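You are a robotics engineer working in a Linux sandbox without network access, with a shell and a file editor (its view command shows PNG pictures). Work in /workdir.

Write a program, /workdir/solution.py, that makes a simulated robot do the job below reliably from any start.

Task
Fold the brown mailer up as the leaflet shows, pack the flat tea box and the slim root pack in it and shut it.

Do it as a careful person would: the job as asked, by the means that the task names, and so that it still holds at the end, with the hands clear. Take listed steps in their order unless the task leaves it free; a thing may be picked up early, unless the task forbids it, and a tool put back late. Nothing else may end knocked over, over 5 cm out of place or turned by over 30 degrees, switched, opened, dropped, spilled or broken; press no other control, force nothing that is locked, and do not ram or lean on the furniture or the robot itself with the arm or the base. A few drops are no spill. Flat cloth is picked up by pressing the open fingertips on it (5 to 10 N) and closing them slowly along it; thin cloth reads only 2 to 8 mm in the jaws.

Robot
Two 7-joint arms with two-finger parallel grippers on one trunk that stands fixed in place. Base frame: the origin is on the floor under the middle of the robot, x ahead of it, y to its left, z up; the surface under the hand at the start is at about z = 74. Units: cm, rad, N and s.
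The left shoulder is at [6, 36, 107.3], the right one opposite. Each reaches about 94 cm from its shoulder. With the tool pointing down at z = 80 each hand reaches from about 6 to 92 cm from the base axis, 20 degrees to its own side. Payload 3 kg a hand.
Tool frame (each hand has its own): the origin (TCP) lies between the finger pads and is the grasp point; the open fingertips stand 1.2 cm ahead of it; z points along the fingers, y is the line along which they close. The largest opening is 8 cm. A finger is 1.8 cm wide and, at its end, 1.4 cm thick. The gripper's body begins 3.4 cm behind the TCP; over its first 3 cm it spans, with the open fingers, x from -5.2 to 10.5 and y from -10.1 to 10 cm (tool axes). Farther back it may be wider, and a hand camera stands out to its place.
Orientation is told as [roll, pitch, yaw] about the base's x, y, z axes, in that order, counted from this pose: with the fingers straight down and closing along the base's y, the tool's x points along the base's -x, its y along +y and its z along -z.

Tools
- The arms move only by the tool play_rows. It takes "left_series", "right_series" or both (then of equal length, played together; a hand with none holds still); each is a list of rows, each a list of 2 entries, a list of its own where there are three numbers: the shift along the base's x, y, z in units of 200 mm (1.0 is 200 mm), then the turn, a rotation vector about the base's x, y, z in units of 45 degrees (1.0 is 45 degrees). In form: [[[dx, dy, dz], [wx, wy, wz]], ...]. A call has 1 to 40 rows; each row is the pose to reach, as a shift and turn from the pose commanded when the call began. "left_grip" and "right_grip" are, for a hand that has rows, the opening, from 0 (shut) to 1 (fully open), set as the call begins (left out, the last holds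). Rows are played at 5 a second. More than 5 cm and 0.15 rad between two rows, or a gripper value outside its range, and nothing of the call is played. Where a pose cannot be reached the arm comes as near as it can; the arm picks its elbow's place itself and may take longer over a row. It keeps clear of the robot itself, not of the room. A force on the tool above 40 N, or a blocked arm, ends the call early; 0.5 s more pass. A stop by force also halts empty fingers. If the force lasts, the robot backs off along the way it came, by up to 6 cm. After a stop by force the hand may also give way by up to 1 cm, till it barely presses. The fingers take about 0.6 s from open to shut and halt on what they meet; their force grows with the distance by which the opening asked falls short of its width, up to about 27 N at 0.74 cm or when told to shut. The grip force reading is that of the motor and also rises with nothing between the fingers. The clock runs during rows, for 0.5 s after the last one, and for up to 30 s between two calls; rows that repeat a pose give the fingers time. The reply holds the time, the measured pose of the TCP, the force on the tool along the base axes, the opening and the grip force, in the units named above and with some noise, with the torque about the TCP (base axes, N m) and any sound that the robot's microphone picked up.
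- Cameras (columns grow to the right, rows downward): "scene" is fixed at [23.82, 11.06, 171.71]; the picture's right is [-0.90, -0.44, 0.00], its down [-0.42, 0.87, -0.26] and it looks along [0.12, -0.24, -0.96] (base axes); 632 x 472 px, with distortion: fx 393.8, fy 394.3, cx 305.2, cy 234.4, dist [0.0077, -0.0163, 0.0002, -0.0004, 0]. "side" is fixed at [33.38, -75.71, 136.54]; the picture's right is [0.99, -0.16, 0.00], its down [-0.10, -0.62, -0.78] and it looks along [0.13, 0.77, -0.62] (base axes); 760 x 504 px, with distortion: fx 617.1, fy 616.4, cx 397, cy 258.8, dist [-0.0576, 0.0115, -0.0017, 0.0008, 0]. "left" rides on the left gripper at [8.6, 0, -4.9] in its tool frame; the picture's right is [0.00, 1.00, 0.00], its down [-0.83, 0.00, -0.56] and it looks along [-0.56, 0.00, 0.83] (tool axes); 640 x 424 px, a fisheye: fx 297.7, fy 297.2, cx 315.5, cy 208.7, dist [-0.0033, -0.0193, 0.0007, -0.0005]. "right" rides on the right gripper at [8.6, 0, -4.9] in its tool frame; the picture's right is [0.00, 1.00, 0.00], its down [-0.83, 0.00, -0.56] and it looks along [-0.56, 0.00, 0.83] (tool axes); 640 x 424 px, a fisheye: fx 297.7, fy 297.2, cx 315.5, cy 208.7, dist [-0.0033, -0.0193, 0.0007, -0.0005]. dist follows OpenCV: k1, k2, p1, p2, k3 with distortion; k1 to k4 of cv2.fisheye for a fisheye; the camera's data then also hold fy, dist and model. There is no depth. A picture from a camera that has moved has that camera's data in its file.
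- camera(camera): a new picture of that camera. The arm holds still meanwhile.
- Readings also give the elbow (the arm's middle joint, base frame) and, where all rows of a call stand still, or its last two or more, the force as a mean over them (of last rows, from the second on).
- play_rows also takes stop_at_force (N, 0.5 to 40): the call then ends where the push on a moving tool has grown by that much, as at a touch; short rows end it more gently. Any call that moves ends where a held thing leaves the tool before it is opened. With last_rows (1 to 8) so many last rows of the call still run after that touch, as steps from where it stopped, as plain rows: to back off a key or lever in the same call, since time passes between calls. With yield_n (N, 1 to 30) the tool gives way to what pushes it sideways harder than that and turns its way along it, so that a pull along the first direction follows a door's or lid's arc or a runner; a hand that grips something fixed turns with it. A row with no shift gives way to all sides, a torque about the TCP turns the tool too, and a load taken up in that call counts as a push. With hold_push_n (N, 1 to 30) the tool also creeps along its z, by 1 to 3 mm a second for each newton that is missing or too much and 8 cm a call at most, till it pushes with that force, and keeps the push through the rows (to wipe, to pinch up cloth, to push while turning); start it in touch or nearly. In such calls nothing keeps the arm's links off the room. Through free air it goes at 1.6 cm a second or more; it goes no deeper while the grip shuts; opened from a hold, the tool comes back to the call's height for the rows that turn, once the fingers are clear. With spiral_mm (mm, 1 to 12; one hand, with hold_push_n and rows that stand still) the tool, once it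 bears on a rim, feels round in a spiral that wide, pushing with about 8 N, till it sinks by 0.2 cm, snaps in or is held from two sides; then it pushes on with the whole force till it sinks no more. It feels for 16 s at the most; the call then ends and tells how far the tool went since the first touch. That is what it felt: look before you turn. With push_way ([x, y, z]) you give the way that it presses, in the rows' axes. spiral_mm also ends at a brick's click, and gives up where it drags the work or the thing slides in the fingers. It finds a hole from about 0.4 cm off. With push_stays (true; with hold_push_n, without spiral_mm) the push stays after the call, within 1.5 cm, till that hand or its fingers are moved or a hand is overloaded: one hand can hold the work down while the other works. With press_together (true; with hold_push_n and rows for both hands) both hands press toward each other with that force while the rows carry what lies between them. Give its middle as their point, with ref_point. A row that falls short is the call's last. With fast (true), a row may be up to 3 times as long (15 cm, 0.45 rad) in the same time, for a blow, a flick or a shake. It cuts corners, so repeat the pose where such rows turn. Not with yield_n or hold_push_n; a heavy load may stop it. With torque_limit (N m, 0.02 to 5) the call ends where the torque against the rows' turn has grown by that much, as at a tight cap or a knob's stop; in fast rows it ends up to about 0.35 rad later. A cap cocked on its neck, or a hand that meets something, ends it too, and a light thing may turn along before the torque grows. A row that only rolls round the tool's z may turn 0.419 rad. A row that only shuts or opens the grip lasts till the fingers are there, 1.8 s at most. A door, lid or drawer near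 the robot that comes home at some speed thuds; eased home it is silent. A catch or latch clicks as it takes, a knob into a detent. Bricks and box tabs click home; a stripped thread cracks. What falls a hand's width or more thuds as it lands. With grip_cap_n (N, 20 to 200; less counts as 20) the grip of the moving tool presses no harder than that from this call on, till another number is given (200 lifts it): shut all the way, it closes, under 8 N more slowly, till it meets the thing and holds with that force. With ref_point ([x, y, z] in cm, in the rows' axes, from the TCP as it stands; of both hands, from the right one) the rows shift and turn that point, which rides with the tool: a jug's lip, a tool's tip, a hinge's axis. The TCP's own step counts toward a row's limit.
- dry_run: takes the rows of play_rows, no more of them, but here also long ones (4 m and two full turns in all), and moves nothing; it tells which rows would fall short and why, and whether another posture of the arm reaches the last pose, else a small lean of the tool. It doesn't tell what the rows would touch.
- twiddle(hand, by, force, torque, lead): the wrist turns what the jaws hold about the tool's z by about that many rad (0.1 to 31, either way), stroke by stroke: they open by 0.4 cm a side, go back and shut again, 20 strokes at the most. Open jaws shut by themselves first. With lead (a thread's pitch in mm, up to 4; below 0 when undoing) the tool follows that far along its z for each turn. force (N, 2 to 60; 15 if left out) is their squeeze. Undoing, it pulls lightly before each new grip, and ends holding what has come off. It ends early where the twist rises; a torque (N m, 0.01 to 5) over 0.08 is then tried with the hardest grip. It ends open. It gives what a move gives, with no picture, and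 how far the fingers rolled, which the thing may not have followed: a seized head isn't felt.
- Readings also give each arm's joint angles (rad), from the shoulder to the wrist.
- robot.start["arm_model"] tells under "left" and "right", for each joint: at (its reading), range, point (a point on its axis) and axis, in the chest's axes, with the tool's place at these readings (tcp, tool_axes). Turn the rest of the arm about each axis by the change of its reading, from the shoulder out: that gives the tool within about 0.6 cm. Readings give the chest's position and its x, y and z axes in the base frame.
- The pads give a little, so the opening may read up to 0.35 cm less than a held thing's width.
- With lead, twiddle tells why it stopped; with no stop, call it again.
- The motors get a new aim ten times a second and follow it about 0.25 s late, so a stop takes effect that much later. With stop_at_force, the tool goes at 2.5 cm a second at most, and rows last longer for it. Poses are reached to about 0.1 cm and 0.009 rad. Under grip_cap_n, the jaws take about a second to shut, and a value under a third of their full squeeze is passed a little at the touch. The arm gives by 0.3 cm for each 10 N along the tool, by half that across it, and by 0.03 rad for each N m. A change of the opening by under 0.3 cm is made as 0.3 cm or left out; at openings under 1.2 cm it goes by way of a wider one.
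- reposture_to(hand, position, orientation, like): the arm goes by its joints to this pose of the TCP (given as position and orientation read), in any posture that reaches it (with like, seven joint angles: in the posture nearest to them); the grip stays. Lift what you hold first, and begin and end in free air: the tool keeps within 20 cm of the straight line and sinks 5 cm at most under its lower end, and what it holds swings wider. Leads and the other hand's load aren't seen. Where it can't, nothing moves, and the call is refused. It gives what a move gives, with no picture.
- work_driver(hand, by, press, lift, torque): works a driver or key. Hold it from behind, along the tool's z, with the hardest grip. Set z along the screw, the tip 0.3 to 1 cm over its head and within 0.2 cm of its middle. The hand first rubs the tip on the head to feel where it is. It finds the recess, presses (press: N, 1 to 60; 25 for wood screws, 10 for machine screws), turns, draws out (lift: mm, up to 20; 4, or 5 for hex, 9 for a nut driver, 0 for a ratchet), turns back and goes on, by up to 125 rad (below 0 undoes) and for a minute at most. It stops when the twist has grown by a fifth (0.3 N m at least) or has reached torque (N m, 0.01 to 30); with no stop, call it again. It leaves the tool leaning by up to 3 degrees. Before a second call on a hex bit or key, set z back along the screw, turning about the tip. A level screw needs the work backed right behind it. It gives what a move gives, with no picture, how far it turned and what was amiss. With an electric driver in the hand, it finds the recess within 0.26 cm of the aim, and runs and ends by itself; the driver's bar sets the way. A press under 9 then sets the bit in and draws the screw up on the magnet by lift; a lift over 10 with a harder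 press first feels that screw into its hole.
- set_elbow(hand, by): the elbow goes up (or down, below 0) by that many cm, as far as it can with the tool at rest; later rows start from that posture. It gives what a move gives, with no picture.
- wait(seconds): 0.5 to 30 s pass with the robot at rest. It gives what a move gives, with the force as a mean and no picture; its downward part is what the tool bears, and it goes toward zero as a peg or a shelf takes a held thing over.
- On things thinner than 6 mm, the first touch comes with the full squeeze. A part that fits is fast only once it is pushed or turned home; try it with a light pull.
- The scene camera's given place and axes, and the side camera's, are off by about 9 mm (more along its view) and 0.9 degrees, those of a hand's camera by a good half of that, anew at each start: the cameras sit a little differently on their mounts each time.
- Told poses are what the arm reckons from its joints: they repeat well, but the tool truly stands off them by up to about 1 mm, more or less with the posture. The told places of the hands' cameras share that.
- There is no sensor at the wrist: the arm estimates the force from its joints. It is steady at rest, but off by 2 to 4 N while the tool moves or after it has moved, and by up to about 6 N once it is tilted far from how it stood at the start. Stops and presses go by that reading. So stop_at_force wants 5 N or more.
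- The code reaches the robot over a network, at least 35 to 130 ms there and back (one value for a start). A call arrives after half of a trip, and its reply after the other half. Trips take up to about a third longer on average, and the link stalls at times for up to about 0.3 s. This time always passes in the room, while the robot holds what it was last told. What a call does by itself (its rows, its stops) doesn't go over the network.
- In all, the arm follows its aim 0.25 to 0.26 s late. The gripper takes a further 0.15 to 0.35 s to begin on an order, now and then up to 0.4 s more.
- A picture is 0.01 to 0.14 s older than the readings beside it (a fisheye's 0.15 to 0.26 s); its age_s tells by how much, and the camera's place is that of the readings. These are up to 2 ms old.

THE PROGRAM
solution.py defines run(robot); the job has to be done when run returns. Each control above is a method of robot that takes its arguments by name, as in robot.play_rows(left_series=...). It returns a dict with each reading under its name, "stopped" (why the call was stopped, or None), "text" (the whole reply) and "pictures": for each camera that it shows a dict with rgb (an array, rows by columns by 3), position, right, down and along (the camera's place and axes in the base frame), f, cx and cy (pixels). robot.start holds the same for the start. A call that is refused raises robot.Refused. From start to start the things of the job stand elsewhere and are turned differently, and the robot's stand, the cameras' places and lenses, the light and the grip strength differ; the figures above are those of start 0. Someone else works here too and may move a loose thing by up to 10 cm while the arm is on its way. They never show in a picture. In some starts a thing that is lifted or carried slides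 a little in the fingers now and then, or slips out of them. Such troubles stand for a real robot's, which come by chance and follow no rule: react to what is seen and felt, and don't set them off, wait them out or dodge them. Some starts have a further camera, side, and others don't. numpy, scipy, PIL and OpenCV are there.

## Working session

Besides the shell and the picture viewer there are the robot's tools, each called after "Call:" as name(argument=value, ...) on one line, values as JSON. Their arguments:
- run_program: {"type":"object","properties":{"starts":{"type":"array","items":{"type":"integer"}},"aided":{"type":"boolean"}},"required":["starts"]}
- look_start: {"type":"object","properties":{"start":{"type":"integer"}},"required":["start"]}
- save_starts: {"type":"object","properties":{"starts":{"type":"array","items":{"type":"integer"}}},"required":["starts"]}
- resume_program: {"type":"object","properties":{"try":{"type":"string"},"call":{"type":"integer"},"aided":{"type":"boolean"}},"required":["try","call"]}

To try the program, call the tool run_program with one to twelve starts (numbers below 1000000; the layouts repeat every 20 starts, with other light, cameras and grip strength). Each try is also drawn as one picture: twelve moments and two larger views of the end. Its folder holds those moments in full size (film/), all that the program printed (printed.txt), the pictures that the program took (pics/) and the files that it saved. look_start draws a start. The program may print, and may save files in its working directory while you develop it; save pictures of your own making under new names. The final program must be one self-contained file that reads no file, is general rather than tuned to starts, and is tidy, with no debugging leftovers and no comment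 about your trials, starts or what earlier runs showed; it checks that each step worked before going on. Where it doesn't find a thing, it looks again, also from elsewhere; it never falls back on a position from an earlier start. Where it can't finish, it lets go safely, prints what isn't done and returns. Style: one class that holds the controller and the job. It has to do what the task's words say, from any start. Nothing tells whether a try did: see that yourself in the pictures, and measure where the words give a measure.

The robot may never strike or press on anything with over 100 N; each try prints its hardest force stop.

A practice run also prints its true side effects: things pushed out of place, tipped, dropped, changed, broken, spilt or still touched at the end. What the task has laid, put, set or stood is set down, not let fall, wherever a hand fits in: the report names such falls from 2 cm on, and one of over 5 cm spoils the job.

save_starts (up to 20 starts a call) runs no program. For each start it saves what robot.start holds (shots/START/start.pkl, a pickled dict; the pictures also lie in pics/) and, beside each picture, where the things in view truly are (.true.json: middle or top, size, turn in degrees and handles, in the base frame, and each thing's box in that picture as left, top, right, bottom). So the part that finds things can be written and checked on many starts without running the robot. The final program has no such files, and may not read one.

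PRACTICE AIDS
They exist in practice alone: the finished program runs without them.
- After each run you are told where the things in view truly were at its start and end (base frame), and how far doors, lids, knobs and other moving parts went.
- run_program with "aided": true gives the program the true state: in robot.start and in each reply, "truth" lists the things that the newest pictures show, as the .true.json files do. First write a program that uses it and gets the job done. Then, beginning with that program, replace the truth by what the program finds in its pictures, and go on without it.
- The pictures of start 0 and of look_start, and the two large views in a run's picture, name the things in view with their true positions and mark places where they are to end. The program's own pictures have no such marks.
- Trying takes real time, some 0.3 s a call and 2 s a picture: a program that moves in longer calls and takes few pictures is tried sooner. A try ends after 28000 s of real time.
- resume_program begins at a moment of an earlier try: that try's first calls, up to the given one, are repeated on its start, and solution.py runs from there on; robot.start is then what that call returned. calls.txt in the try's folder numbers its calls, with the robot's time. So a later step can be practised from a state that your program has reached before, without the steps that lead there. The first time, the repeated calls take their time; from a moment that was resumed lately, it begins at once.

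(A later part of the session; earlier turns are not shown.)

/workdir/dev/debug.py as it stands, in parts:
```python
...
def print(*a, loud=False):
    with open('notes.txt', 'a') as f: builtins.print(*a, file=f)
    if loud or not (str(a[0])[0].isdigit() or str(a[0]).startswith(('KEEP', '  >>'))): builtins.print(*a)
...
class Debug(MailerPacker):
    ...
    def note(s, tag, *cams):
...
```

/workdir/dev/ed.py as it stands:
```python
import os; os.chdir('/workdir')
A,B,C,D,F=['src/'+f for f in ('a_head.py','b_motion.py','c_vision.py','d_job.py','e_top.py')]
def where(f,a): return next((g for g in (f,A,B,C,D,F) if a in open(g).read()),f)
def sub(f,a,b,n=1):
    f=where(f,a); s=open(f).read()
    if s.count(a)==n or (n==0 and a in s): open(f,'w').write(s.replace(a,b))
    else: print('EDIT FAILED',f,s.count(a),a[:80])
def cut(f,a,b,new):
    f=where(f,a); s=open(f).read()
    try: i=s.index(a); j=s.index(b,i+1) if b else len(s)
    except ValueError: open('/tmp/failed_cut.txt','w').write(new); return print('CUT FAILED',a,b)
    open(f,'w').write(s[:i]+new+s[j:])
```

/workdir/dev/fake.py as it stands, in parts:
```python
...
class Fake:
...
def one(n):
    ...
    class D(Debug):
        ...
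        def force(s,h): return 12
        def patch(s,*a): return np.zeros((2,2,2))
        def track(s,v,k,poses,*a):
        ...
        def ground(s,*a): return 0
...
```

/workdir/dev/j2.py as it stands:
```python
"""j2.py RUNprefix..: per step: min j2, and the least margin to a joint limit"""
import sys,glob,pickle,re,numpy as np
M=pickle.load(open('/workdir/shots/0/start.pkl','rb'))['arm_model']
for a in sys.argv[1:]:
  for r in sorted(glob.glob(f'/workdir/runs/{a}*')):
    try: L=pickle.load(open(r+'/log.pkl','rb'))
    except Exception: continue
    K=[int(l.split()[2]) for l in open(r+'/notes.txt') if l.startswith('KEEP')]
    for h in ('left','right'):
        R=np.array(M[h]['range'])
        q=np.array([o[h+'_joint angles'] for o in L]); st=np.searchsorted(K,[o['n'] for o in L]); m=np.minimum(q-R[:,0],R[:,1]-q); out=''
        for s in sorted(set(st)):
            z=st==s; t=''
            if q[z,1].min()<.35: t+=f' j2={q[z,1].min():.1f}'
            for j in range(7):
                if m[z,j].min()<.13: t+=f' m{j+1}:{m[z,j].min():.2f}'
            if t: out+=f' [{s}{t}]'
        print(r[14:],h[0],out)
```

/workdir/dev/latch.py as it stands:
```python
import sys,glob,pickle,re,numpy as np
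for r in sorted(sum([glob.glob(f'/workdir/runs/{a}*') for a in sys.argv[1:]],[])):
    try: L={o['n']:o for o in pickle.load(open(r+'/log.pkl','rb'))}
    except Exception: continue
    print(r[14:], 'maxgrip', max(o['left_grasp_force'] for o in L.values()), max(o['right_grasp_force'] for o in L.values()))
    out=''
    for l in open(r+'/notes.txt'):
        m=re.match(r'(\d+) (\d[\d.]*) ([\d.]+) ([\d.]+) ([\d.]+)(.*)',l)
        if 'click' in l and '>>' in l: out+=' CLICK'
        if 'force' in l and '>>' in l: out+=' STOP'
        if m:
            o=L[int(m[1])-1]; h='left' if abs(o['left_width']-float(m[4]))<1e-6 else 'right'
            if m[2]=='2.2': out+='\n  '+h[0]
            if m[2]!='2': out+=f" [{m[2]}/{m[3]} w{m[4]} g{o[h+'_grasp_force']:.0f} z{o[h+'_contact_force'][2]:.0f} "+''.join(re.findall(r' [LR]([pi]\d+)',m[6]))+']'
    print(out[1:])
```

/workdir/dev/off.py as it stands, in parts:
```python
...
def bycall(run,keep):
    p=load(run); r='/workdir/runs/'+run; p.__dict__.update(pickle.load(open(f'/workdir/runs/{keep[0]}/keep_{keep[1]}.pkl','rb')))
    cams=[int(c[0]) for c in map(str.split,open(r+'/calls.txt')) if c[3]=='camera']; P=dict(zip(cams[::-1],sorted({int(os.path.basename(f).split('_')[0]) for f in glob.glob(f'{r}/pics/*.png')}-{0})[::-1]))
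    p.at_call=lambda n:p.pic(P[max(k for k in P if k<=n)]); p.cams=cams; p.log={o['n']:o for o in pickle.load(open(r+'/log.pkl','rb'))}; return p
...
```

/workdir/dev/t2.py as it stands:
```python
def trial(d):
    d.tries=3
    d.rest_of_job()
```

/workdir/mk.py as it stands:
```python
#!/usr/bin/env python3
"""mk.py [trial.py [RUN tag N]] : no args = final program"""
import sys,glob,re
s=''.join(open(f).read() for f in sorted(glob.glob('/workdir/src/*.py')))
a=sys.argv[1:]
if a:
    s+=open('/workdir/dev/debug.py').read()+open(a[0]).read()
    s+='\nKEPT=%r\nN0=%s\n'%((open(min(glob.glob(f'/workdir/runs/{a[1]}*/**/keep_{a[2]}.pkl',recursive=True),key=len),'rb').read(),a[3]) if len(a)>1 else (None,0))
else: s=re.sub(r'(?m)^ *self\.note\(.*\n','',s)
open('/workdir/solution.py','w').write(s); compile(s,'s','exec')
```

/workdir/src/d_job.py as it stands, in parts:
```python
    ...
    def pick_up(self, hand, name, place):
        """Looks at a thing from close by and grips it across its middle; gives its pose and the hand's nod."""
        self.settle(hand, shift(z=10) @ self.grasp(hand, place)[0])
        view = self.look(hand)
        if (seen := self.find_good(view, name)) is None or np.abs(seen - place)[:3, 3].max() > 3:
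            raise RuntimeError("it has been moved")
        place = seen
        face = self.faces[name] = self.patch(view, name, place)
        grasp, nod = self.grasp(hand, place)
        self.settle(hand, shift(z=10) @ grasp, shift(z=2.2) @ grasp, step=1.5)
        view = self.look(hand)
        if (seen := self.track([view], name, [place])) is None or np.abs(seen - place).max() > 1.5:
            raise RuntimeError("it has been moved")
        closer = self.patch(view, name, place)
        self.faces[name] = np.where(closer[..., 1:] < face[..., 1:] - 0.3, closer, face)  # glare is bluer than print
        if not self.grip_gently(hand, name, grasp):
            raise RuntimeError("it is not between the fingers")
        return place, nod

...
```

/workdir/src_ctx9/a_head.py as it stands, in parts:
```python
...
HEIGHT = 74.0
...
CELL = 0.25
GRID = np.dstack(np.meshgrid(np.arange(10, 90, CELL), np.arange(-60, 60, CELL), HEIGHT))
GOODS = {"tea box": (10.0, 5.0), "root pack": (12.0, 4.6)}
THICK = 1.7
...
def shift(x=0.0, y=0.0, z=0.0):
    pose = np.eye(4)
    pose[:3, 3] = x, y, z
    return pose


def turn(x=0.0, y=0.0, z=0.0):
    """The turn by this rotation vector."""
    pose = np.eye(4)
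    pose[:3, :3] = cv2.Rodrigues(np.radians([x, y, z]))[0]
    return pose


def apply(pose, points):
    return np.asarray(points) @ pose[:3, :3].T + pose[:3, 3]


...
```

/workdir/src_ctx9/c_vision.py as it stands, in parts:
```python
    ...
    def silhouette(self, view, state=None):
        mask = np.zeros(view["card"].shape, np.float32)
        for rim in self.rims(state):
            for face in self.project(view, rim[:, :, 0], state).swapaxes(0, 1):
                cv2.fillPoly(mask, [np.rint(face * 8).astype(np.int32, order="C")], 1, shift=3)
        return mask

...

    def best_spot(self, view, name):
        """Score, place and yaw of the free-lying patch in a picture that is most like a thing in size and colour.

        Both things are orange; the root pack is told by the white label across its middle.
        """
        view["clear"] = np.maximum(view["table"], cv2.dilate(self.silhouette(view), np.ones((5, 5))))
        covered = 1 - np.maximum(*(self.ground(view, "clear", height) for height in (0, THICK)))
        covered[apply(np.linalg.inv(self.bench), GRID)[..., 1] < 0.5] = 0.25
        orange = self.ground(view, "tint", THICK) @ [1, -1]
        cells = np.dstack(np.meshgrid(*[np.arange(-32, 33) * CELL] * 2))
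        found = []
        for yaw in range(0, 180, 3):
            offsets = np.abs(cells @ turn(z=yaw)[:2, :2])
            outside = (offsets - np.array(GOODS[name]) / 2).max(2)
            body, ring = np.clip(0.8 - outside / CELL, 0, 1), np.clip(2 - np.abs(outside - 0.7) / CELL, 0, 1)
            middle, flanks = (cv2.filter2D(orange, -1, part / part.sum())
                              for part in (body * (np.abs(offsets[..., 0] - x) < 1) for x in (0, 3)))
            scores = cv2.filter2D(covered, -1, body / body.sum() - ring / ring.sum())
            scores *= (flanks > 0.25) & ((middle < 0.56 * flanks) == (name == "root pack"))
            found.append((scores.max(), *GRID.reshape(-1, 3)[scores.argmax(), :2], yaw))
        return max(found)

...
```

View /workdir/v/m.png

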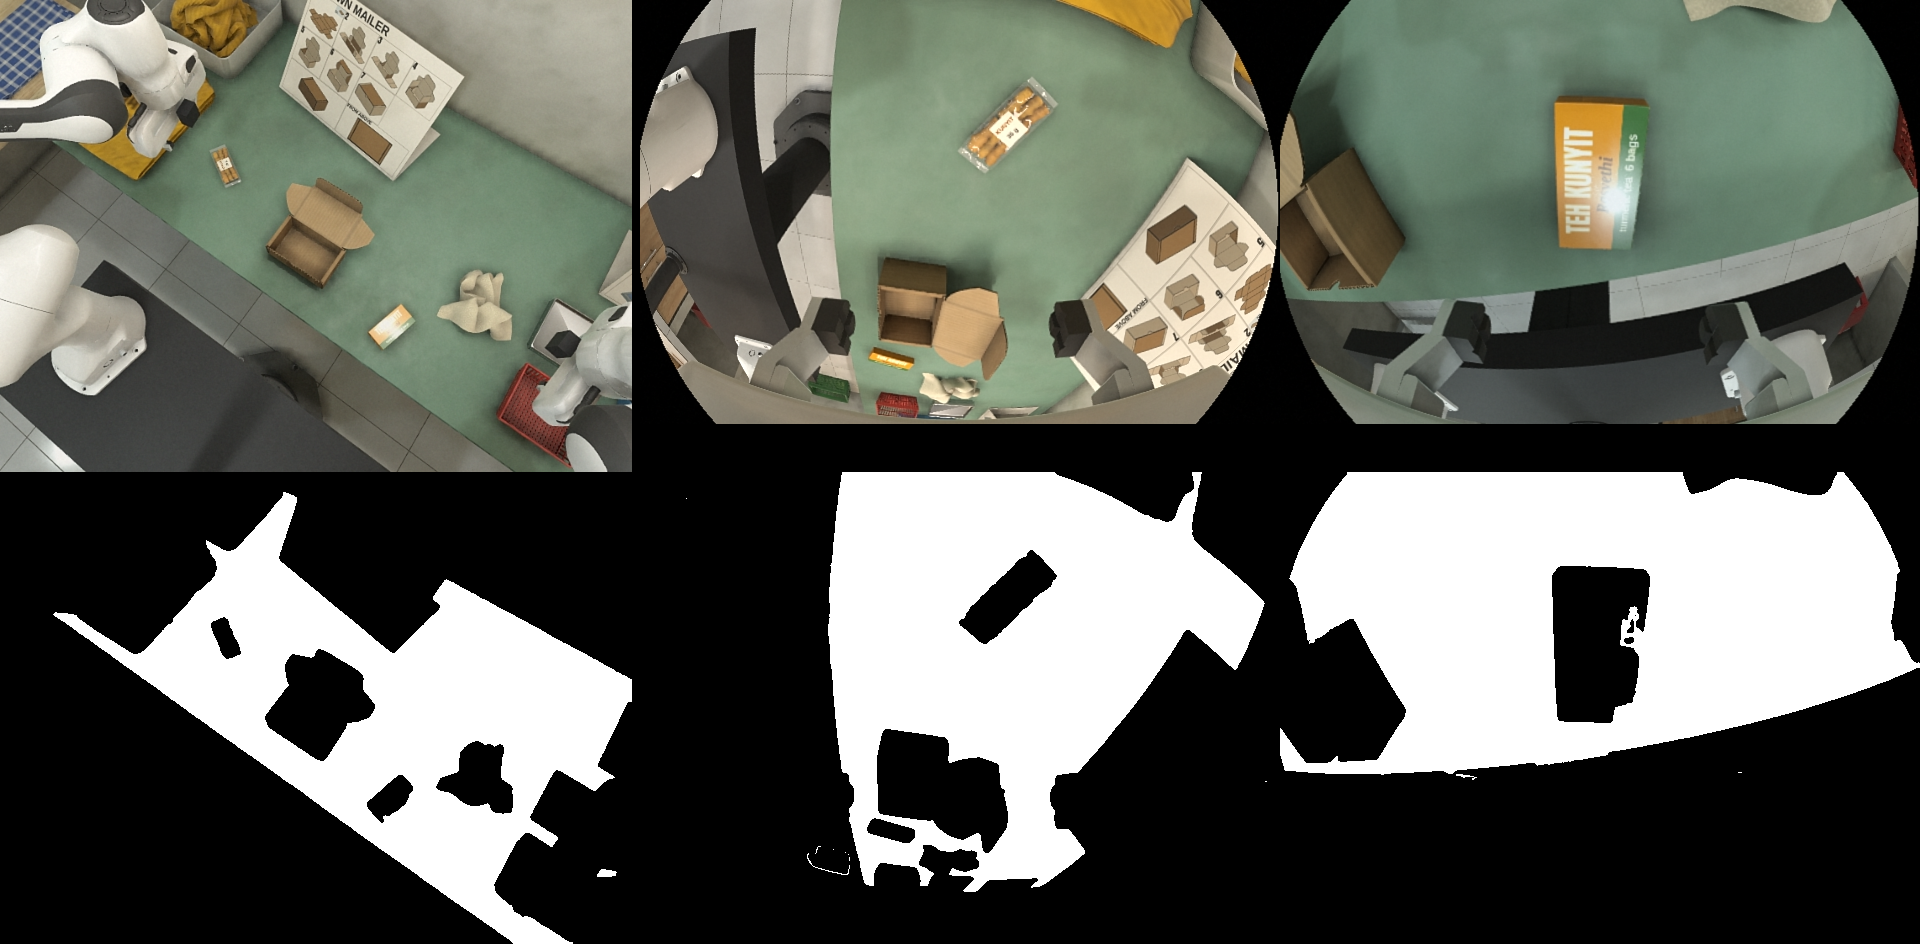

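```bash
cd /workdir && cat > /tmp/e.py <<'E'
exec(open('/workdir/dev/ed.py').read())
cut(C,'    def best_spot(self, view, name):','    def patch(',r'''    def best_spot(self, view, name, near):
        """Score, place and yaw of the free-lying patch in a picture that is most like a thing in size.

        It has to lie near the given pose, or else be orange, the root pack with a white label across its middle.
        """
        view["clear"] = np.maximum(view["table"], cv2.dilate(self.silhouette(view), np.ones((5, 5))))
        covered = 1 - np.maximum(*(self.ground(view, "clear", height) for height in (0, THICK)))
        covered[apply(np.linalg.inv(self.bench), GRID)[..., 1] < 0.5] = 0.25
        orange = self.ground(view, "tint", THICK) @ [1, -1]
        cells = np.dstack(np.meshgrid(*[np.arange(-32, 33) * CELL] * 2))
        found = []
        for yaw in range(0, 180, 3):
            offsets = np.abs(cells @ turn(z=yaw)[:2, :2])
            outside = (offsets - np.array(GOODS[name]) / 2).max(2)
            body, ring = np.clip(0.8 - outside / CELL, 0, 1), np.clip(2 - np.abs(outside - 0.7) / CELL, 0, 1)
            scores = cv2.filter2D(covered, -1, body / body.sum() - ring / ring.sum())
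            if near is None:
                middle, flanks = (cv2.filter2D(orange, -1, part / part.sum())
                                  for part in (body * (np.abs(offsets[..., 0] - x) < 1) for x in (0, 3)))
                scores *= (flanks > 0.25) & ((middle < 0.56 * flanks) == (name == "root pack"))
            else:
                scores *= np.linalg.norm(GRID - near[:3, 3], axis=2) < 5
            found.append((scores.max(), *GRID.reshape(-1, 3)[scores.argmax(), :2], yaw))
        return max(found)

    def find_good(self, view, name, near=None):
        """The pose of a thing's top, if a picture shows it lying free."""
        spots = {kind: self.best_spot(view, kind, near) for kind in (GOODS if near is None else [name])}
        score, x, y, yaw = spots[name]
        self.note(f"{name} {score:.2f} {x} {y} {yaw}")
        mistaken = any(other[0] > score and np.hypot(other[1] - x, other[2] - y) < 3 for other in spots.values())
        sure = score > (0.74 if near is None else 0.65) and not mistaken
        return shift(x, y, HEIGHT + THICK) @ turn(z=yaw) if sure else None

''')
sub(D,'self.find_good(view, name)) is None or np.abs','self.find_good(view, name, place)) is None or np.abs')
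E
python3 /tmp/e.py; cat > dev/o3.py <<'E'
exec(open('/workdir/dev/off.py').read())
p=bycall('079_start10',('079_start10',4))
near=shift(42,-16.75,75.7)
for c in (228,229,231):
    v=p.at_call(c); print(v['camera'],np.round(p.best_spot(v,'tea box',near),2))
E
python3 dev/o3.py; grep -h "tea box\|root pack" runs/07[789]*/notes.txt | cut -c1-60 | head -40; ./mk.py dev/t2.py
```

```text
scene [  0.9  42.  -16.5 165. ]
left [  0.87  42.   -16.75 165.  ]
right [  0.87  42.   -16.75 162.  ]
276 tea box 0.92 56.5 -32.25 123 e(0.02,0.01,0.0)
278 tea box 0.97 56.5 -32.0 123 e(0.02,0.01,0.0)
305 root pack 0.80 47.75 28.0 24 e(-0.00,-0.02,0.1)
307 root pack 0.83 48.25 28.5 27 e(-0.00,-0.02,0.1)
237 tea box 0.86 42.5 -28.5 18 e(-0.00,0.09,0.5)
239 tea box 0.92 42.5 -28.75 18 e(-0.00,0.09,0.5)
266 root pack 0.88 42.0 27.75 51 e(-0.04,0.13,-0.4)
268 root pack 0.84 42.5 28.5 54 e(-0.04,0.13,-0.4) b89
226 tea box 0.95 42.75 -37.0 177 e(0.03,0.07,-0.4)
228 tea box 0.97 42.75 -37.0 177 e(0.03,0.07,-0.4)
255 root pack 0.45 76.75 -26.5 78 e(0.01,0.05,-0.5)
256 root pack 0.69 58.5 11.75 57 e(0.01,0.05,-0.5)
257 root pack 0.50 77.0 -25.5 78 e(0.01,0.05,-0.5)
261 root pack 0.70 58.5 11.75 57 e(0.01,0.05,-0.5)
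265 root pack 0.74 58.25 11.5 63 e(0.01,0.05,-0.5)
269 root pack 0.69 58.5 11.5 60 e(0.01,0.05,-0.5) b90
273 root pack 0.40 77.25 -26.0 84 e(0.01,0.05,-0.5)
277 root pack 0.45 77.0 -26.25 78 e(0.01,0.05,-0.5)
281 root pack 0.46 77.0 -26.25 78 e(0.01,0.05,-0.5)
294 root pack 0.61 58.5 12.0 57 e(0.01,0.09,0.1)
295 root pack 0.67 58.25 11.25 54 e(0.01,0.09,0.1)
296 root pack 0.48 77.0 -25.75 78 e(0.01,0.09,0.1)
300 root pack 0.69 58.5 11.5 57 e(0.01,0.09,0.1)
304 root pack 0.74 58.5 11.75 57 e(0.01,0.09,0.1)
308 root pack 0.77 58.5 11.5 57 e(0.01,0.09,0.1)
310 root pack 0.82 58.5 11.5 60 e(0.01,0.09,0.1)
244 tea box 0.96 39.25 -30.75 168 e(-0.03,0.14,-0.6)
246 tea box 0.80 39.5 -31.0 168 e(-0.03,0.14,-0.6)
278 root pack 0.82 38.75 27.25 78 e(-0.10,0.15,0.3) b91
280 root pack 0.83 39.0 27.5 78 e(-0.10,0.15,0.3) b89
227 tea box 0.86 42.5 -28.5 21 e(-0.05,0.04,0.2) b90
229 tea box 0.92 42.5 -28.75 18 e(-0.05,0.04,0.2)
256 root pack 0.89 42.0 27.75 51 e(-0.02,0.07,0.4)
258 root pack 0.84 42.25 28.25 54 e(-0.02,0.07,0.4)
228 tea box 0.73 43.0 -16.75 165 e(-0.04,0.15,0.0)
229 tea box 0.87 42.0 -16.75 165 e(-0.04,0.15,0.0)
231 tea box 0.67 43.25 -17.25 162 e(-0.04,0.15,0.0)
pack the tea box: it has been moved
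241 tea box 0.74 43.0 -16.75 165 e(-0.03,0.14,-0.1)
242 tea box 0.88 42.0 -16.75 165 e(-0.03,0.14,-0.1)
```

Call:
run_program(starts=[0,2,5,8], aided=true)

```text
start 0: the program ran to its end; ended at 748 s after 406 calls; force stops 0; side effects: none; picture: runs/082_start0/film.png
truly, at the start (base frame, cm): brown mailer middle [38.0, -7.6, 74.1], turned -110.0 degrees; flat tea box middle [43.3, -32.7, 74.8], turned -162.0 degrees; brown mailer inside top [38.4, -7.7, 74.3], turned -110.0 degrees; slim root pack middle [40.9, 21.9, 74.8], turned -169.0 degrees; brown mailer right lid wing middle [49.0, -20.9, 74.1], turned to 0.0 degrees (shut 90.0, open 0.0); muslin middle [47.8, -47.4, 75.8], its own corners [[56.9, -49.3, 74.5], [53.3, -42.4, 74.1], [40.3, -40.4, 74.1], [44.0, -56.9, 74.1]], 23% lying open; brown mailer right back ear middle [41.7, -19.0, 74.1], turned to 0.0 degrees (shut 90.0, open 0.0); brown mailer right inner wall middle [32.2, -23.6, 74.1], turned to -0.0 degrees (shut 90.0, open 0.0); brown mailer right wall top middle [33.3, -20.7, 74.1], turned to -0.0 degrees (shut 90.0, open 0.0); brown mailer right outer wall middle [34.4, -17.7, 74.1], turned to -0.0 degrees (shut 90.0, open 0.0); brown mailer left inner wall middle [43.8, 8.4, 74.1], turned to -0.0 degrees (shut 90.0, open 0.0); brown mailer left wall top middle [42.7, 5.5, 74.1], turned to -0.0 degrees (shut 90.0, open 0.0); brown mailer lid middle [52.0, -12.6, 74.1], turned to -0.0 degrees (shut 90.0, open 0.0); brown mailer left back ear middle [48.1, -1.2, 74.1], turned to 0.0 degrees (shut 90.0, open 0.0); brown mailer back wall middle [45.1, -10.2, 74.1], turned to -0.0 degrees (shut 90.0, open 0.0); brown mailer left outer wall middle [41.6, 2.5,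 74.1], turned to -0.0 degrees (shut 90.0, open 0.0)
truly, at the end (base frame, cm): brown mailer middle [46.3, -2.0, 74.1], turned -94.0 degrees; flat tea box middle [46.3, -1.8, 75.1], turned -94.0 degrees; brown mailer inside top [46.7, -2.1, 74.3], turned -94.0 degrees; slim root pack middle [46.4, -2.6, 76.8], turned -94.0 degrees; muslin middle [47.8, -47.4, 75.8], its own corners [[56.9, -49.3, 74.5], [53.3, -42.4, 74.1], [40.3, -40.4, 74.1], [44.0, -56.9, 74.1]], 23% lying open; folded yellow t-shirt middle [49.2, 52.3, 76.9], turned -93.0 degrees; folded yellow t-shirt middle [51.0, 52.7, 74.9], turned -95.0 degrees; brown mailer right wall top middle [45.8, -9.6, 79.9], turned to 90.1 degrees (shut 90.0, open 0.0); brown mailer right outer wall middle [45.8, -9.9, 77.0], turned to 89.5 degrees (shut 90.0, open 0.0); brown mailer right back ear middle [48.4, -9.7, 76.8], turned to 89.4 degrees (shut 90.0, open 0.0); steel platter middle [50.3, -68.6, 75.2], turned -94.0 degrees; brown mailer right inner wall middle [45.8, -9.2, 77.1], turned to 89.2 degrees (shut 90.0, open 0.0); brown mailer right lid wing middle [46.0, -8.8, 77.6], turned to 89.0 degrees (shut 90.0, open 0.0); brown mailer right front ear middle [43.1, -9.4, 76.9], turned to 89.4 degrees (shut 90.0, open 0.0); basket middle [32.9, -67.4, 76.5], turned -94.0 degrees; brown mailer left wall top middle [46.8, 5.5, 79.8], turned to 92.9 degrees (shut 90.0, open 0.0)
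truly, parts that move: brown mailer right lid wing turns from 90 (shut) to 0 (open) degrees: 0 at the start, 0 to 161 on the way, 89 at the end; brown mailer right back ear turns from 90 (shut) to 0 (open) degrees: 0 at the start, -8.9 to 138.2 on the way, 89.4 at the end; brown mailer right inner wall turns from 90 (shut) to 0 (open) degrees: -0 at the start, -0 to 109.1 on the way, 89.2 at the end; brown mailer right wall top turns from 90 (shut) to 0 (open) degrees: -0 at the start, -2.8 to 98.5 on the way, 90.1 at the end; brown mailer right outer wall turns from 90 (shut) to 0 (open) degrees: -0 at the start, -0 to 90.4 on the way, 89.5 at the end; brown mailer left inner wall turns from 90 (shut) to 0 (open) degrees: -0 at the start, -0 to 105.3 on the way, 86.4 at the end; brown mailer left wall top turns from 90 (shut) to 0 (open) degrees: -0 at the start, -3.1 to 99.1 on the way, 92.9 at the end; brown mailer lid turns from 90 (shut) to 0 (open) degrees: -0 at the start, -123.1 to 91.5 on the way, 91.5 at the end
ALL DONE

start 2: the program ran to its end; ended at 765 s after 404 calls; force stops 0; side effects: none; picture: runs/082_start2/film.png
truly, at the start (base frame, cm): brown mailer middle [48.1, -16.5, 74.1], turned -141.0 degrees; flat tea box middle [44.0, -39.9, 74.8], turned 117.0 degrees; brown mailer inside top [48.3, -16.8, 74.3], turned -141.0 degrees; slim root pack middle [48.6, 15.6, 74.8], turned 154.0 degrees; brown mailer left inner wall middle [61.2, -5.7, 74.1], turned to -0.0 degrees (shut 90.0, open 0.0); brown mailer left wall top middle [58.8, -7.7, 74.1], turned to -0.0 degrees (shut 90.0, open 0.0); brown mailer right inner wall middle [34.9, -27.2, 74.1], turned to -0.0 degrees (shut 90.0, open 0.0); leaflet middle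 [90.2, -3.7, 87.3], turned -83.0 degrees; brown mailer right wall top middle [37.3, -25.3, 74.1], turned to -0.0 degrees (shut 90.0, open 0.0); brown mailer right back ear middle [45.4, -28.2, 74.1], turned to 0.0 degrees (shut 90.0, open 0.0); brown mailer left outer wall middle [56.4, -9.7, 74.1], turned to -0.0 degrees (shut 90.0, open 0.0); brown mailer right outer wall middle [39.8, -23.2, 74.1], turned to -0.0 degrees (shut 90.0, open 0.0); brown mailer right lid wing middle [50.7, -33.5, 74.1], turned to 0.0 degrees (shut 90.0, open 0.0); brown mailer left front ear middle [50.8, -4.8, 74.1], turned to -0.0 degrees (shut 90.0, open 0.0); brown mailer left back ear middle [60.1, -16.1, 74.1], turned to 0.0 degrees (shut 90.0, open 0.0); brown mailer right front ear middle [36.1, -16.8, 74.1], turned to -0.0 degrees (shut 90.0, open 0.0)
truly, at the end (base frame, cm): brown mailer middle [46.9, -6.0, 74.1], turned -94.0 degrees; flat tea box middle [47.2, -5.9, 75.1], turned 86.0 degrees; brown mailer inside top [47.3, -6.1, 74.3], turned -94.0 degrees; slim root pack middle [47.5, -6.7, 76.8], turned 86.0 degrees; folded yellow t-shirt middle [60.6, 48.1, 76.9], turned -92.0 degrees; muslin middle [59.8, -51.7, 75.8], its own corners [[68.9, -53.5, 74.5], [65.2, -46.6, 74.1], [52.2, -44.7, 74.1], [56.1, -61.2, 74.1]], 23% lying open; folded yellow t-shirt middle [62.4, 48.5, 74.9], turned -95.0 degrees; brown mailer right wall top middle [46.3, -13.5, 79.9], turned to 89.3 degrees (shut 90.0, open 0.0); brown mailer right outer wall middle [46.3, -13.9, 77.0], turned to 89.5 degrees (shut 90.0, open 0.0); brown mailer right back ear middle [48.9, -13.7, 76.8], turned to 89.4 degrees (shut 90.0, open 0.0); brown mailer right lid wing middle [46.5, -12.8, 77.6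], turned to 88.9 degrees (shut 90.0, open 0.0); brown mailer right inner wall middle [46.3, -13.1, 77.1], turned to 90.0 degrees (shut 90.0, open 0.0); brown mailer right front ear middle [43.6, -13.3, 76.9], turned to 89.4 degrees (shut 90.0, open 0.0); brown mailer lid middle [46.9, -6.0, 79.6], turned to 91.5 degrees (shut 90.0, open 0.0); basket middle [45.0, -71.8, 76.5], turned -93.0 degrees; brown mailer back wall middle [51.4, -6.4, 77.0], turned to 91.3 degrees (shut 90.0, open 0.0)
truly, parts that move: brown mailer left inner wall turns from 90 (shut) to 0 (open) degrees: -0 at the start, -0 to 108.8 on the way, 84.5 at the end; brown mailer left wall top turns from 90 (shut) to 0 (open) degrees: -0 at the start, -2.4 to 99.3 on the way, 94.7 at the end; brown mailer right inner wall turns from 90 (shut) to 0 (open) degrees: -0 at the start, -0 to 109.8 on the way, 90 at the end; brown mailer right wall top turns from 90 (shut) to 0 (open) degrees: -0 at the start, -2.9 to 98.4 on the way, 89.3 at the end; brown mailer right back ear turns from 90 (shut) to 0 (open) degrees: 0 at the start, -8.9 to 139.3 on the way, 89.4 at the end; brown mailer left outer wall turns from 90 (shut) to 0 (open) degrees: -0 at the start, -0 to 90.5 on the way, 89.5 at the end; brown mailer right outer wall turns from 90 (shut) to 0 (open) degrees: -0 at the start, -0 to 90.5 on the way, 89.5 at the end; brown mailer right lid wing turns from 90 (shut) to 0 (open) degrees: 0 at the start, 0 to 160.4 on the way, 88.9 at the end
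ALL DONE

start 5: the program ran to its end; ended at 798 s after 424 calls; force stops 0; side effects: none; picture: runs/082_start5/film.png
truly, at the start (base frame, cm): brown mailer middle [53.1, -9.5, 74.1], turned -103.0 degrees; flat tea box middle [56.3, -37.3, 74.8], turned 169.0 degrees; brown mailer inside top [53.5, -9.6, 74.3], turned -103.0 degrees; slim root pack middle [55.3, 18.7, 74.8], turned -57.0 degrees; brown mailer left inner wall middle [56.9, 7.0, 74.1], turned to -0.0 degrees (shut 90.0, open 0.0); brown mailer left wall top middle [56.2, 4.0, 74.1], turned to -0.0 degrees (shut 90.0, open 0.0); brown mailer right inner wall middle [49.2, -26.1, 74.1], turned to -0.0 degrees (shut 90.0, open 0.0); brown mailer right wall top middle [49.9, -23.1, 74.1], turned to -0.0 degrees (shut 90.0, open 0.0); brown mailer right outer wall middle [50.7, -20.0, 74.1], turned to -0.0 degrees (shut 90.0, open 0.0); brown mailer left outer wall middle [55.5, 0.9, 74.1], turned to -0.0 degrees (shut 90.0, open 0.0); brown mailer right back ear middle [58.1, -20.4, 74.1], turned to 0.0 degrees (shut 90.0, open 0.0); brown mailer left front ear middle [48.1, 1.4, 74.1], turned to -0.0 degrees (shut 90.0, open 0.0); brown mailer left back ear middle [62.4, -1.9, 74.1], turned to 0.0 degrees (shut 90.0, open 0.0); brown mailer right front ear middle [43.8, -17.1, 74.1], turned to -0.0 degrees (shut 90.0, open 0.0); brown mailer right lid wing middle [65.5, -21.4, 74.1], turned to 0.0 degrees (shut 90.0, open 0.0); brown mailer left lid wing middle [69.5, -4.3, 74.1], turned to 0.0 degrees (shut 90.0, open 0.0)
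truly, at the end (base frame, cm): brown mailer middle [48.2, -3.3, 74.1], turned -93.0 degrees; flat tea box middle [48.3, -3.4, 75.1], turned 87.0 degrees; brown mailer inside top [48.6, -3.4, 74.3], turned -93.0 degrees; slim root pack middle [48.3, -3.9, 76.8], turned -93.0 degrees; folded yellow t-shirt middle [62.9, 48.7, 76.9], turned -92.0 degrees; muslin middle [62.8, -51.1, 75.8], its own corners [[72.0, -52.9, 74.5], [68.3, -46.0, 74.1], [55.2, -44.2, 74.1], [59.2, -60.6, 74.1]], 23% lying open; folded yellow t-shirt middle [64.6, 49.1, 74.9], turned -94.0 degrees; brown mailer right wall top middle [47.8, -10.8, 79.9], turned to 89.7 degrees (shut 90.0, open 0.0); brown mailer right outer wall middle [47.8, -11.2, 77.0], turned to 89.5 degrees (shut 90.0, open 0.0); brown mailer right back ear middle [50.4, -11.0, 76.8], turned to 89.4 degrees (shut 90.0, open 0.0); brown mailer right front ear middle [45.2, -10.7, 76.9], turned to 89.4 degrees (shut 90.0, open 0.0); brown mailer right lid wing middle [48.0, -10.1, 77.6], turned to 88.9 degrees (shut 90.0, open 0.0); brown mailer right inner wall middle [47.8, -10.5, 77.1], turned to 89.5 degrees (shut 90.0, open 0.0); basket middle [48.2, -71.3, 76.5], turned -93.0 degrees; brown mailer left wall top middle [48.6, 4.2, 79.9], turned to 90.1 degrees (shut 90.0, open 0.0); brown mailer lid middle [48.2, -3.3, 79.6], turned to 91.5 degrees (shut 90.0, open 0.0)
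truly, parts that move: brown mailer left inner wall turns from 90 (shut) to 0 (open) degrees: -0 at the start, -0 to 109.7 on the way, 89.2 at the end; brown mailer left wall top turns from 90 (shut) to 0 (open) degrees: -0 at the start, -2.6 to 99.3 on the way, 90.1 at the end; brown mailer right inner wall turns from 90 (shut) to 0 (open) degrees: -0 at the start, -0 to 111.9 on the way, 89.5 at the end; brown mailer right wall top turns from 90 (shut) to 0 (open) degrees: -0 at the start, -3.2 to 98.5 on the way, 89.7 at the end; brown mailer right outer wall turns from 90 (shut) to 0 (open) degrees: -0 at the start, -0 to 90.4 on the way, 89.5 at the end; brown mailer left outer wall turns from 90 (shut) to 0 (open) degrees: -0 at the start, -0 to 90.4 on the way, 89.5 at the end; brown mailer right back ear turns from 90 (shut) to 0 (open) degrees: 0 at the start, -8.8 to 139 on the way, 89.4 at the end; brown mailer left front ear turns from 90 (shut) to 0 (open) degrees: -0 at the start, -6.8 to 153.3 on the way, 89.4 at the end
ALL DONE

start 8: the program ran to its end; ended at 762 s after 402 calls; force stops 0; side effects: none; picture: runs/082_start8/film.png
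truly, at the start (base frame, cm): brown mailer middle [47.6, 3.0, 74.1], turned -130.0 degrees; flat tea box middle [47.0, -27.2, 74.8], turned -134.0 degrees; brown mailer inside top [47.9, 2.8, 74.3], turned -130.0 degrees; slim root pack middle [40.4, 24.7, 74.8], turned -156.0 degrees; brown mailer tuck flap middle [64.4, -10.9, 74.1], turned to -0.0 degrees (shut 90.0, open 0.0); brown mailer right lid wing middle [53.4, -13.2, 74.1], turned to 0.0 degrees (shut 90.0, open 0.0); brown mailer left inner wall middle [58.4, 16.1, 74.1], turned to -0.0 degrees (shut 90.0, open 0.0); brown mailer left front ear middle [48.0, 15.0, 74.1], turned to -0.0 degrees (shut 90.0, open 0.0); brown mailer left wall top middle [56.4, 13.7, 74.1], turned to -0.0 degrees (shut 90.0, open 0.0); brown mailer lid middle [59.0, -6.5, 74.1], turned to -0.0 degrees (shut 90.0, open 0.0); brown mailer left outer wall middle [54.4, 11.2, 74.1], turned to -0.0 degrees (shut 90.0, open 0.0); brown mailer right back ear middle [47.2, -9.0, 74.1], turned to 0.0 degrees (shut 90.0, open 0.0); muslin middle [52.4, -44.1, 75.8], its own corners [[61.6, -45.9, 74.5], [57.9, -39.0, 74.1], [44.8, -37.2, 74.1], [48.8, -53.7, 74.1]], 23% lying open; brown mailer left back ear middle [59.3, 5.6, 74.1], turned to 0.0 degrees (shut 90.0, open 0.0); brown mailer left lid wing middle [64.6, 0.3, 74.1], turned to 0.0 degrees (shut 90.0, open 0.0); brown mailer front wall middle [41.8, 7.8, 74.1], turned to 0.0 degrees (shut 90.0, open 0.0)
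truly, at the end (base frame, cm): brown mailer middle [46.3, -0.3, 74.1], turned -92.0 degrees; flat tea box middle [46.4, -0.4, 75.1], turned -93.0 degrees; brown mailer inside top [46.7, -0.4, 74.3], turned -92.0 degrees; slim root pack middle [46.9, -0.7, 76.8], turned -88.0 degrees; muslin middle [52.4, -44.1, 75.8], its own corners [[61.6, -45.9, 74.5], [57.9, -39.0, 74.1], [44.8, -37.2, 74.1], [48.8, -53.7, 74.1]], 23% lying open; folded yellow t-shirt middle [52.6, 55.7, 76.9], turned -92.0 degrees; folded yellow t-shirt middle [54.3, 56.1, 74.9], turned -94.0 degrees; basket middle [37.8, -64.3, 76.5], turned -93.0 degrees; steel platter middle [55.2, -65.3, 75.2], turned -93.0 degrees; brown mailer right wall top middle [46.0, -7.9, 79.8], turned to 90.9 degrees (shut 90.0, open 0.0); brown mailer left wall top middle [46.6, 7.2, 79.9], turned to 90.3 degrees (shut 90.0, open 0.0); brown mailer right outer wall middle [46.0, -8.2, 77.0], turned to 89.5 degrees (shut 90.0, open 0.0); brown mailer right back ear middle [48.6, -8.0, 76.8], turned to 89.4 degrees (shut 90.0, open 0.0); brown mailer left outer wall middle [46.7, 7.5, 77.0], turned to 89.5 degrees (shut 90.0, open 0.0); brown mailer right inner wall middle [46.0, -7.5, 77.1], turned to 88.4 degrees (shut 90.0, open 0.0); brown mailer right front ear middle [43.3, -7.7, 76.9], turned to 89.4 degrees (shut 90.0, open 0.0)
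truly, parts that move: brown mailer tuck flap turns from 90 (shut) to 0 (open) degrees: -0 at the start, -0 to 126.3 on the way, 88 at the end; brown mailer right lid wing turns from 90 (shut) to 0 (open) degrees: 0 at the start, -1.5 to 160.3 on the way, 91.4 at the end; brown mailer left inner wall turns from 90 (shut) to 0 (open) degrees: -0 at the start, -0 to 106.4 on the way, 89 at the end; brown mailer left front ear turns from 90 (shut) to 0 (open) degrees: -0 at the start, -8.1 to 151.1 on the way, 89.4 at the end; brown mailer left wall top turns from 90 (shut) to 0 (open) degrees: -0 at the start, -2.3 to 98.9 on the way, 90.3 at the end; brown mailer lid turns from 90 (shut) to 0 (open) degrees: -0 at the start, -122.7 to 91.5 on the way, 91.5 at the end; brown mailer left outer wall turns from 90 (shut) to 0 (open) degrees: -0 at the start, -0 to 90.4 on the way, 89.5 at the end; brown mailer right back ear turns from 90 (shut) to 0 (open) degrees: 0 at the start, -7.2 to 154.6 on the way, 89.4 at the end
ALL DONE
```

View /workdir/runs/082_start0/film.png

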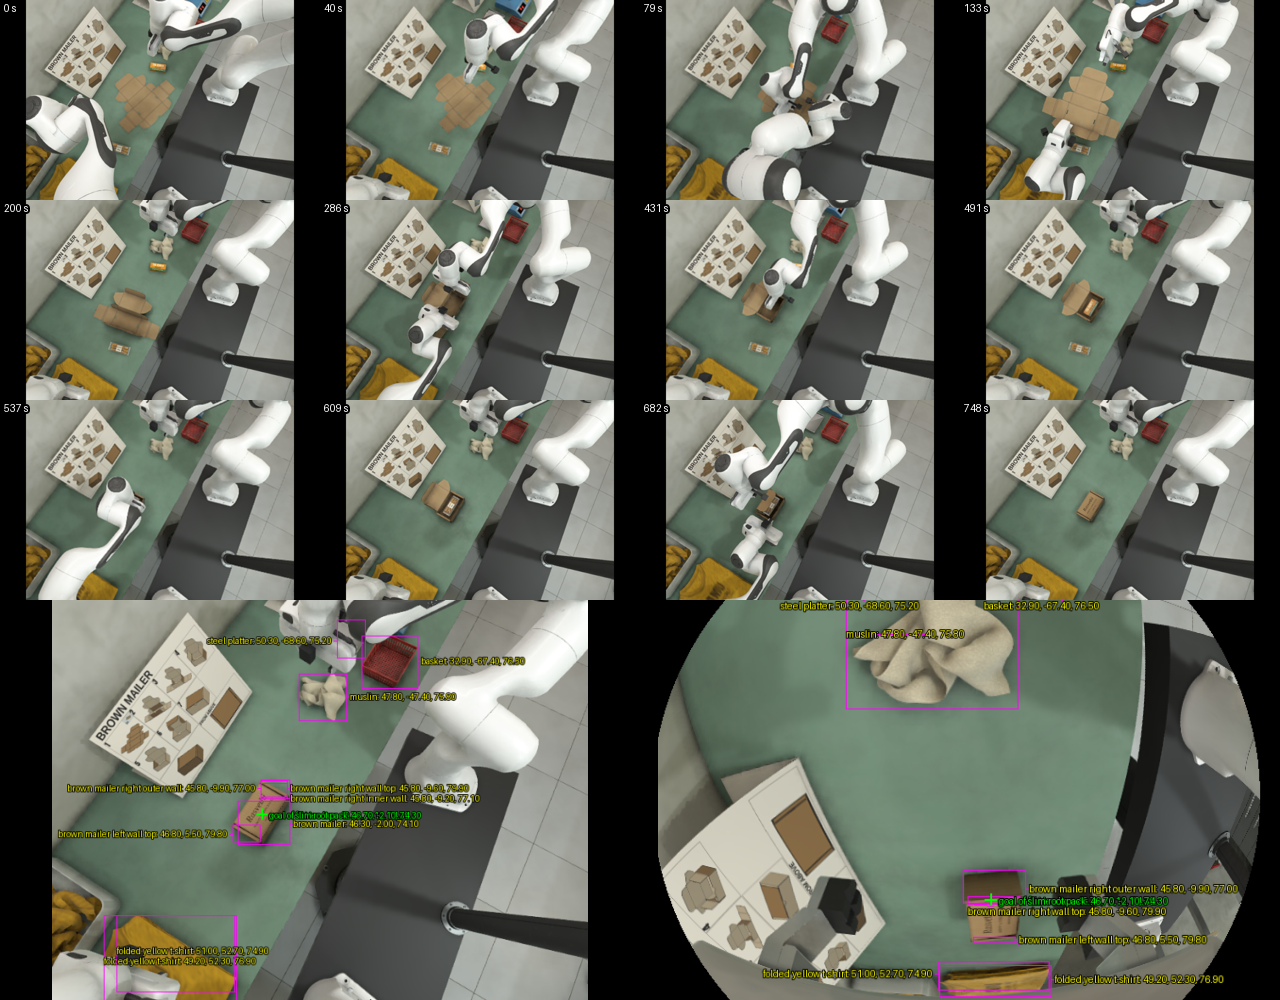

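```bash
cd /workdir; cp -r src src_082; for s in 0 2 5 8; do echo == $s; cat runs/082_start$s/notes.txt | awk '/KEEP 8/,0' | sed -E 's/ (tea|roo)\([^)]*\)//g' | grep -E "corner|flip|^[0-9]+ (50|42|15|-1.5|pressed|measured) " | cut -c1-120; done
```

```text
== 0
348 corner e(0.00,0.04,0.6) Fl(-3,3,17)
353 flip e(0.00,0.04,-0.4) l44 Fl(-3,3,18)
365 measured 2 0.007 91 91 8 72 e(-0.09,0.02,-0.4)
369 corner e(-0.09,0.02,-0.4) Fl(-3,3,17)
375 50 e(-0.09,0.02,-0.4) l40 t95 Fl(-2,4,15)
376 measured 2 0.001 90 91 39 95 e(0.04,-0.05,-0.5) Fl(-2,4,15)
380 42 e(0.04,-0.05,-0.5) l46 t120 Fl(-2,4,15)
386 15 e(0.04,-0.05,-0.5) l73 t105 Rw89 Fl(-2,4,15)
387 measured 2 0.004 90 91 73 103 e(0.05,-0.12,-0.7) Fl(-2,4,15)
393 -1.5 e(0.04,0.08,-0.7) l91 t88
397 pressed e(0.03,0.18,-0.7) Fr(-1,-2,8)
406 measured 2 0.007 90 90 85 88 e(-0.02,0.03,-0.3)
== 2
347 corner e(0.03,0.02,0.4) Fl(-1,1,14)
352 flip e(0.04,-0.18,-0.6) b91 l41 Lp95 Li85 Fl(-1,0,14)
364 measured 2 0.004 90 92 7 75 e(-0.02,-0.05,-0.7)
368 corner e(-0.02,-0.05,-0.7) Fl(-3,-1,14)
374 50 e(-0.02,-0.05,0.3) l38 t97 Fl(-3,-1,14)
375 measured 2 0.002 89 92 38 96 e(0.03,-0.16,0.3) Fl(-3,-1,14)
379 42 e(0.03,-0.16,0.3) l47 t119 Fl(-2,-1,14)
385 15 e(0.03,-0.16,0.3) l72 t107 Rw88 Fl(-2,-0,14) Fr(3,-1,6)
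386 measured 2 0.006 89 91 71 94 e(-0.01,-0.13,0.2) Fl(-2,-0,14) Fr(3,-1,6)
392 -1.5 e(0.08,0.07,0.2) l92 t88
396 pressed e(-0.03,0.17,0.2) Fr(4,-1,8)
404 measured 2 0.005 89 91 84 91 e(-0.03,0.00,0.4)
== 5
366 corner e(-0.01,-0.06,-0.4) Fl(-3,-3,16)
371 flip e(-0.01,-0.06,-0.4) l42 Fl(-2,-1,16)
383 measured 2 0.009 90 90 9 73 e(-0.01,-0.06,-0.2)
387 corner e(-0.01,-0.06,-0.2) Fl(-3,-3,16)
393 50 e(-0.01,-0.06,-0.2) l38 t96 Fl(-2,-2,15)
394 measured 2 0.003 89 92 38 96 e(0.09,-0.18,-0.2) Fl(-2,-2,15)
398 42 e(0.09,-0.18,-0.2) l45 t119 Fl(-2,-2,15)
404 15 e(0.09,-0.18,-0.2) l70 t109 Rw89 Fl(-2,-2,15)
405 measured 2 0.007 89 92 69 102 e(0.08,-0.26,-0.2) Fl(-2,-2,15)
411 -1.5 e(0.06,0.14,-0.2) l90 t89
415 pressed e(-0.04,0.13,-0.2) Fr(2,-1,7)
424 measured 2 0.009 90 90 85 90 e(-0.04,-0.05,-0.2)
== 8
344 corner e(-0.04,0.02,0.3) Fr(1,1,16)
349 flip e(-0.13,-0.08,0.3) l42 Fr(-0,1,14)
361 measured 2 0.008 91 91 8 72 e(-0.13,-0.00,-0.1)
365 corner e(-0.13,-0.00,-0.1) Fr(1,2,17)
371 50 e(-0.13,-0.00,-0.1) l39 t96 Fr(0,1,14)
372 measured 2 0.002 90 91 39 96 e(-0.17,-0.06,0.2) Fr(0,1,14)
376 42 e(-0.17,-0.06,0.2) l46 t117 Fr(0,1,15)
382 15 e(-0.17,-0.06,0.2) l72 t106 Fl(-1,-2,6) Fr(0,1,15)
383 measured 2 0.003 90 91 72 95 e(-0.18,-0.12,0.3) Fl(-1,-2,6) Fr(0,1,15)
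389 -1.5 e(-0.09,0.08,0.3) l91 t88
393 pressed e(-0.09,0.08,0.3) Fl(0,-1,8)
402 measured 2 0.007 90 90 85 86 e(-0.11,-0.03,0.3)
```

```bash
cd /workdir && python3 dev/latch.py 082 2>&1 | cut -c1-220 | head -40; python3 dev/j2.py 082 | cut -c1-200 | head -30; grep -h ">>" runs/082*/notes.txt | cut -c1-150
```

```text
082_start0 maxgrip 27.5 27.9
  r [2.2/1.9 w2.3 g4 z4 i62] [1.5/1.9 w1.68 g6 z6 p78i91] [1.5/2 w1.65 g6 z3 ] [0/2 w0.93 g27 z3 p71i109] [0.8/2 w0.95 g6 z3 ] CLICK [0.8/0.75 w0.95 g6 z18 p90i90]
  l [2.2/1.9 w2.35 g5 z4 i60] [1.5/1.9 w1.93 g16 z6 p86i79] [1.5/2 w1.85 g14 z4 i82] [0/2 w0.93 g27 z3 p75i105] [0.8/2 w0.95 g6 z3 ] CLICK [0.8/0.75 w0.95 g6 z18 p90i90]
082_start2 maxgrip 26.7 26.7
  r [2.2/1.9 w2.29 g3 z8 i62] [1.5/1.9 w1.84 g14 z7 p85i81] [1.5/2 w1.68 g9 z4 p80i89] [0/2 w0.92 g26 z5 p70i110] [0.8/2 w0.94 g6 z0 ] CLICK [0.8/0.75 w0.94 g6 z16 p88i92]
  l [2.2/1.9 w2.35 g4 z2 i62] [1.5/1.9 w1.81 g12 z3 p80i87] [1.5/2 w1.68 g8 z2 p78i91] [0/2 w0.93 g26 z1 p71i109] [0.8/2 w0.94 g6 z1 ] CLICK [0.8/0.75 w0.94 g7 z16 p90i91]
082_start5 maxgrip 41.7 41.7
  r [2.2/1.9 w2.21 g2 z1 p86i77] [1.5/1.9 w1.64 g1 z0 p76i95] [1.5/2 w1.38 g2 z-1 p72i102] [0/2 w0.91 g42 z1 p68i112] [0.8/2 w0.94 g9 z1 ] [0.8/0.75 w0.94 g9 z22 p72i108] [0/2 w0.91 g41 z-4 ] [0.8/2 w0.94 g9 z-1 ] CLICK 
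  l [2.2/1.9 w2.29 g7 z6 i60] [1.5/1.9 w1.61 g6 z8 p76i94] [1.5/2 w1.59 g6 z6 ] [0/2 w0.91 g42 z3 p70i110] [0.8/2 w0.94 g9 z4 ] CLICK [0.8/0.75 w0.96 g9 z17 p85i95]
082_start8 maxgrip 22.5 22.7
  l [2.2/1.9 w2.34 g4 z6 i60] [1.5/1.9 w1.95 g13 z7 p87i78] [1.5/2 w1.81 g10 z4 p83i84] [0/2 w0.92 g22 z6 p74i106] [0.8/2 w0.94 g5 z1 ] CLICK [0.8/0.75 w0.95 g5 z20 p90i90]
  r [2.2/1.9 w2.32 g6 z7 i59] [1.5/1.9 w1.97 g14 z7 p88i76] [1.5/2 w1.9 g11 z4 p86i80] [0/2 w0.92 g22 z5 p72i108] [0.8/2 w0.94 g4 z-0 ] CLICK [0.8/0.75 w0.97 g5 z16 p90i90]
082_start0 l  [0 j2=-0.3] [2 j2=0.3]
082_start0 r  [0 j2=-0.3] [2 j2=-0.3]
082_start2 l  [0 j2=-0.3]
082_start2 r  [0 j2=-0.3] [2 j2=-0.4]
082_start5 l  [0 j2=-0.3]
082_start5 r  [0 j2=-0.3] [2 j2=-0.3]
082_start8 l  [0 j2=-0.3] [2 j2=-0.3]
082_start8 r  [0 j2=-0.3] [2 j2=0.3]
  >> 154 307.7 ['heard: click']
  >> 215 407.1 ['heard: click']
  >> 154 324.0 ['heard: click']
  >> 215 426.3 ['heard: click']
  >> 145 307.9 ['stopped in row 6 (right hand): the held thing left the tool; the commanded pose is now the measured one']
  >> 148 310.4 ['stopped in row 4 (right hand): the held thing left the tool; the commanded pose is now the measured one']
  >> 176 353.4 ['heard: click']
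  >> 236 457.4 ['heard: click']
  >> 154 318.2 ['heard: click']
  >> 214 420.7 ['heard: click']
```

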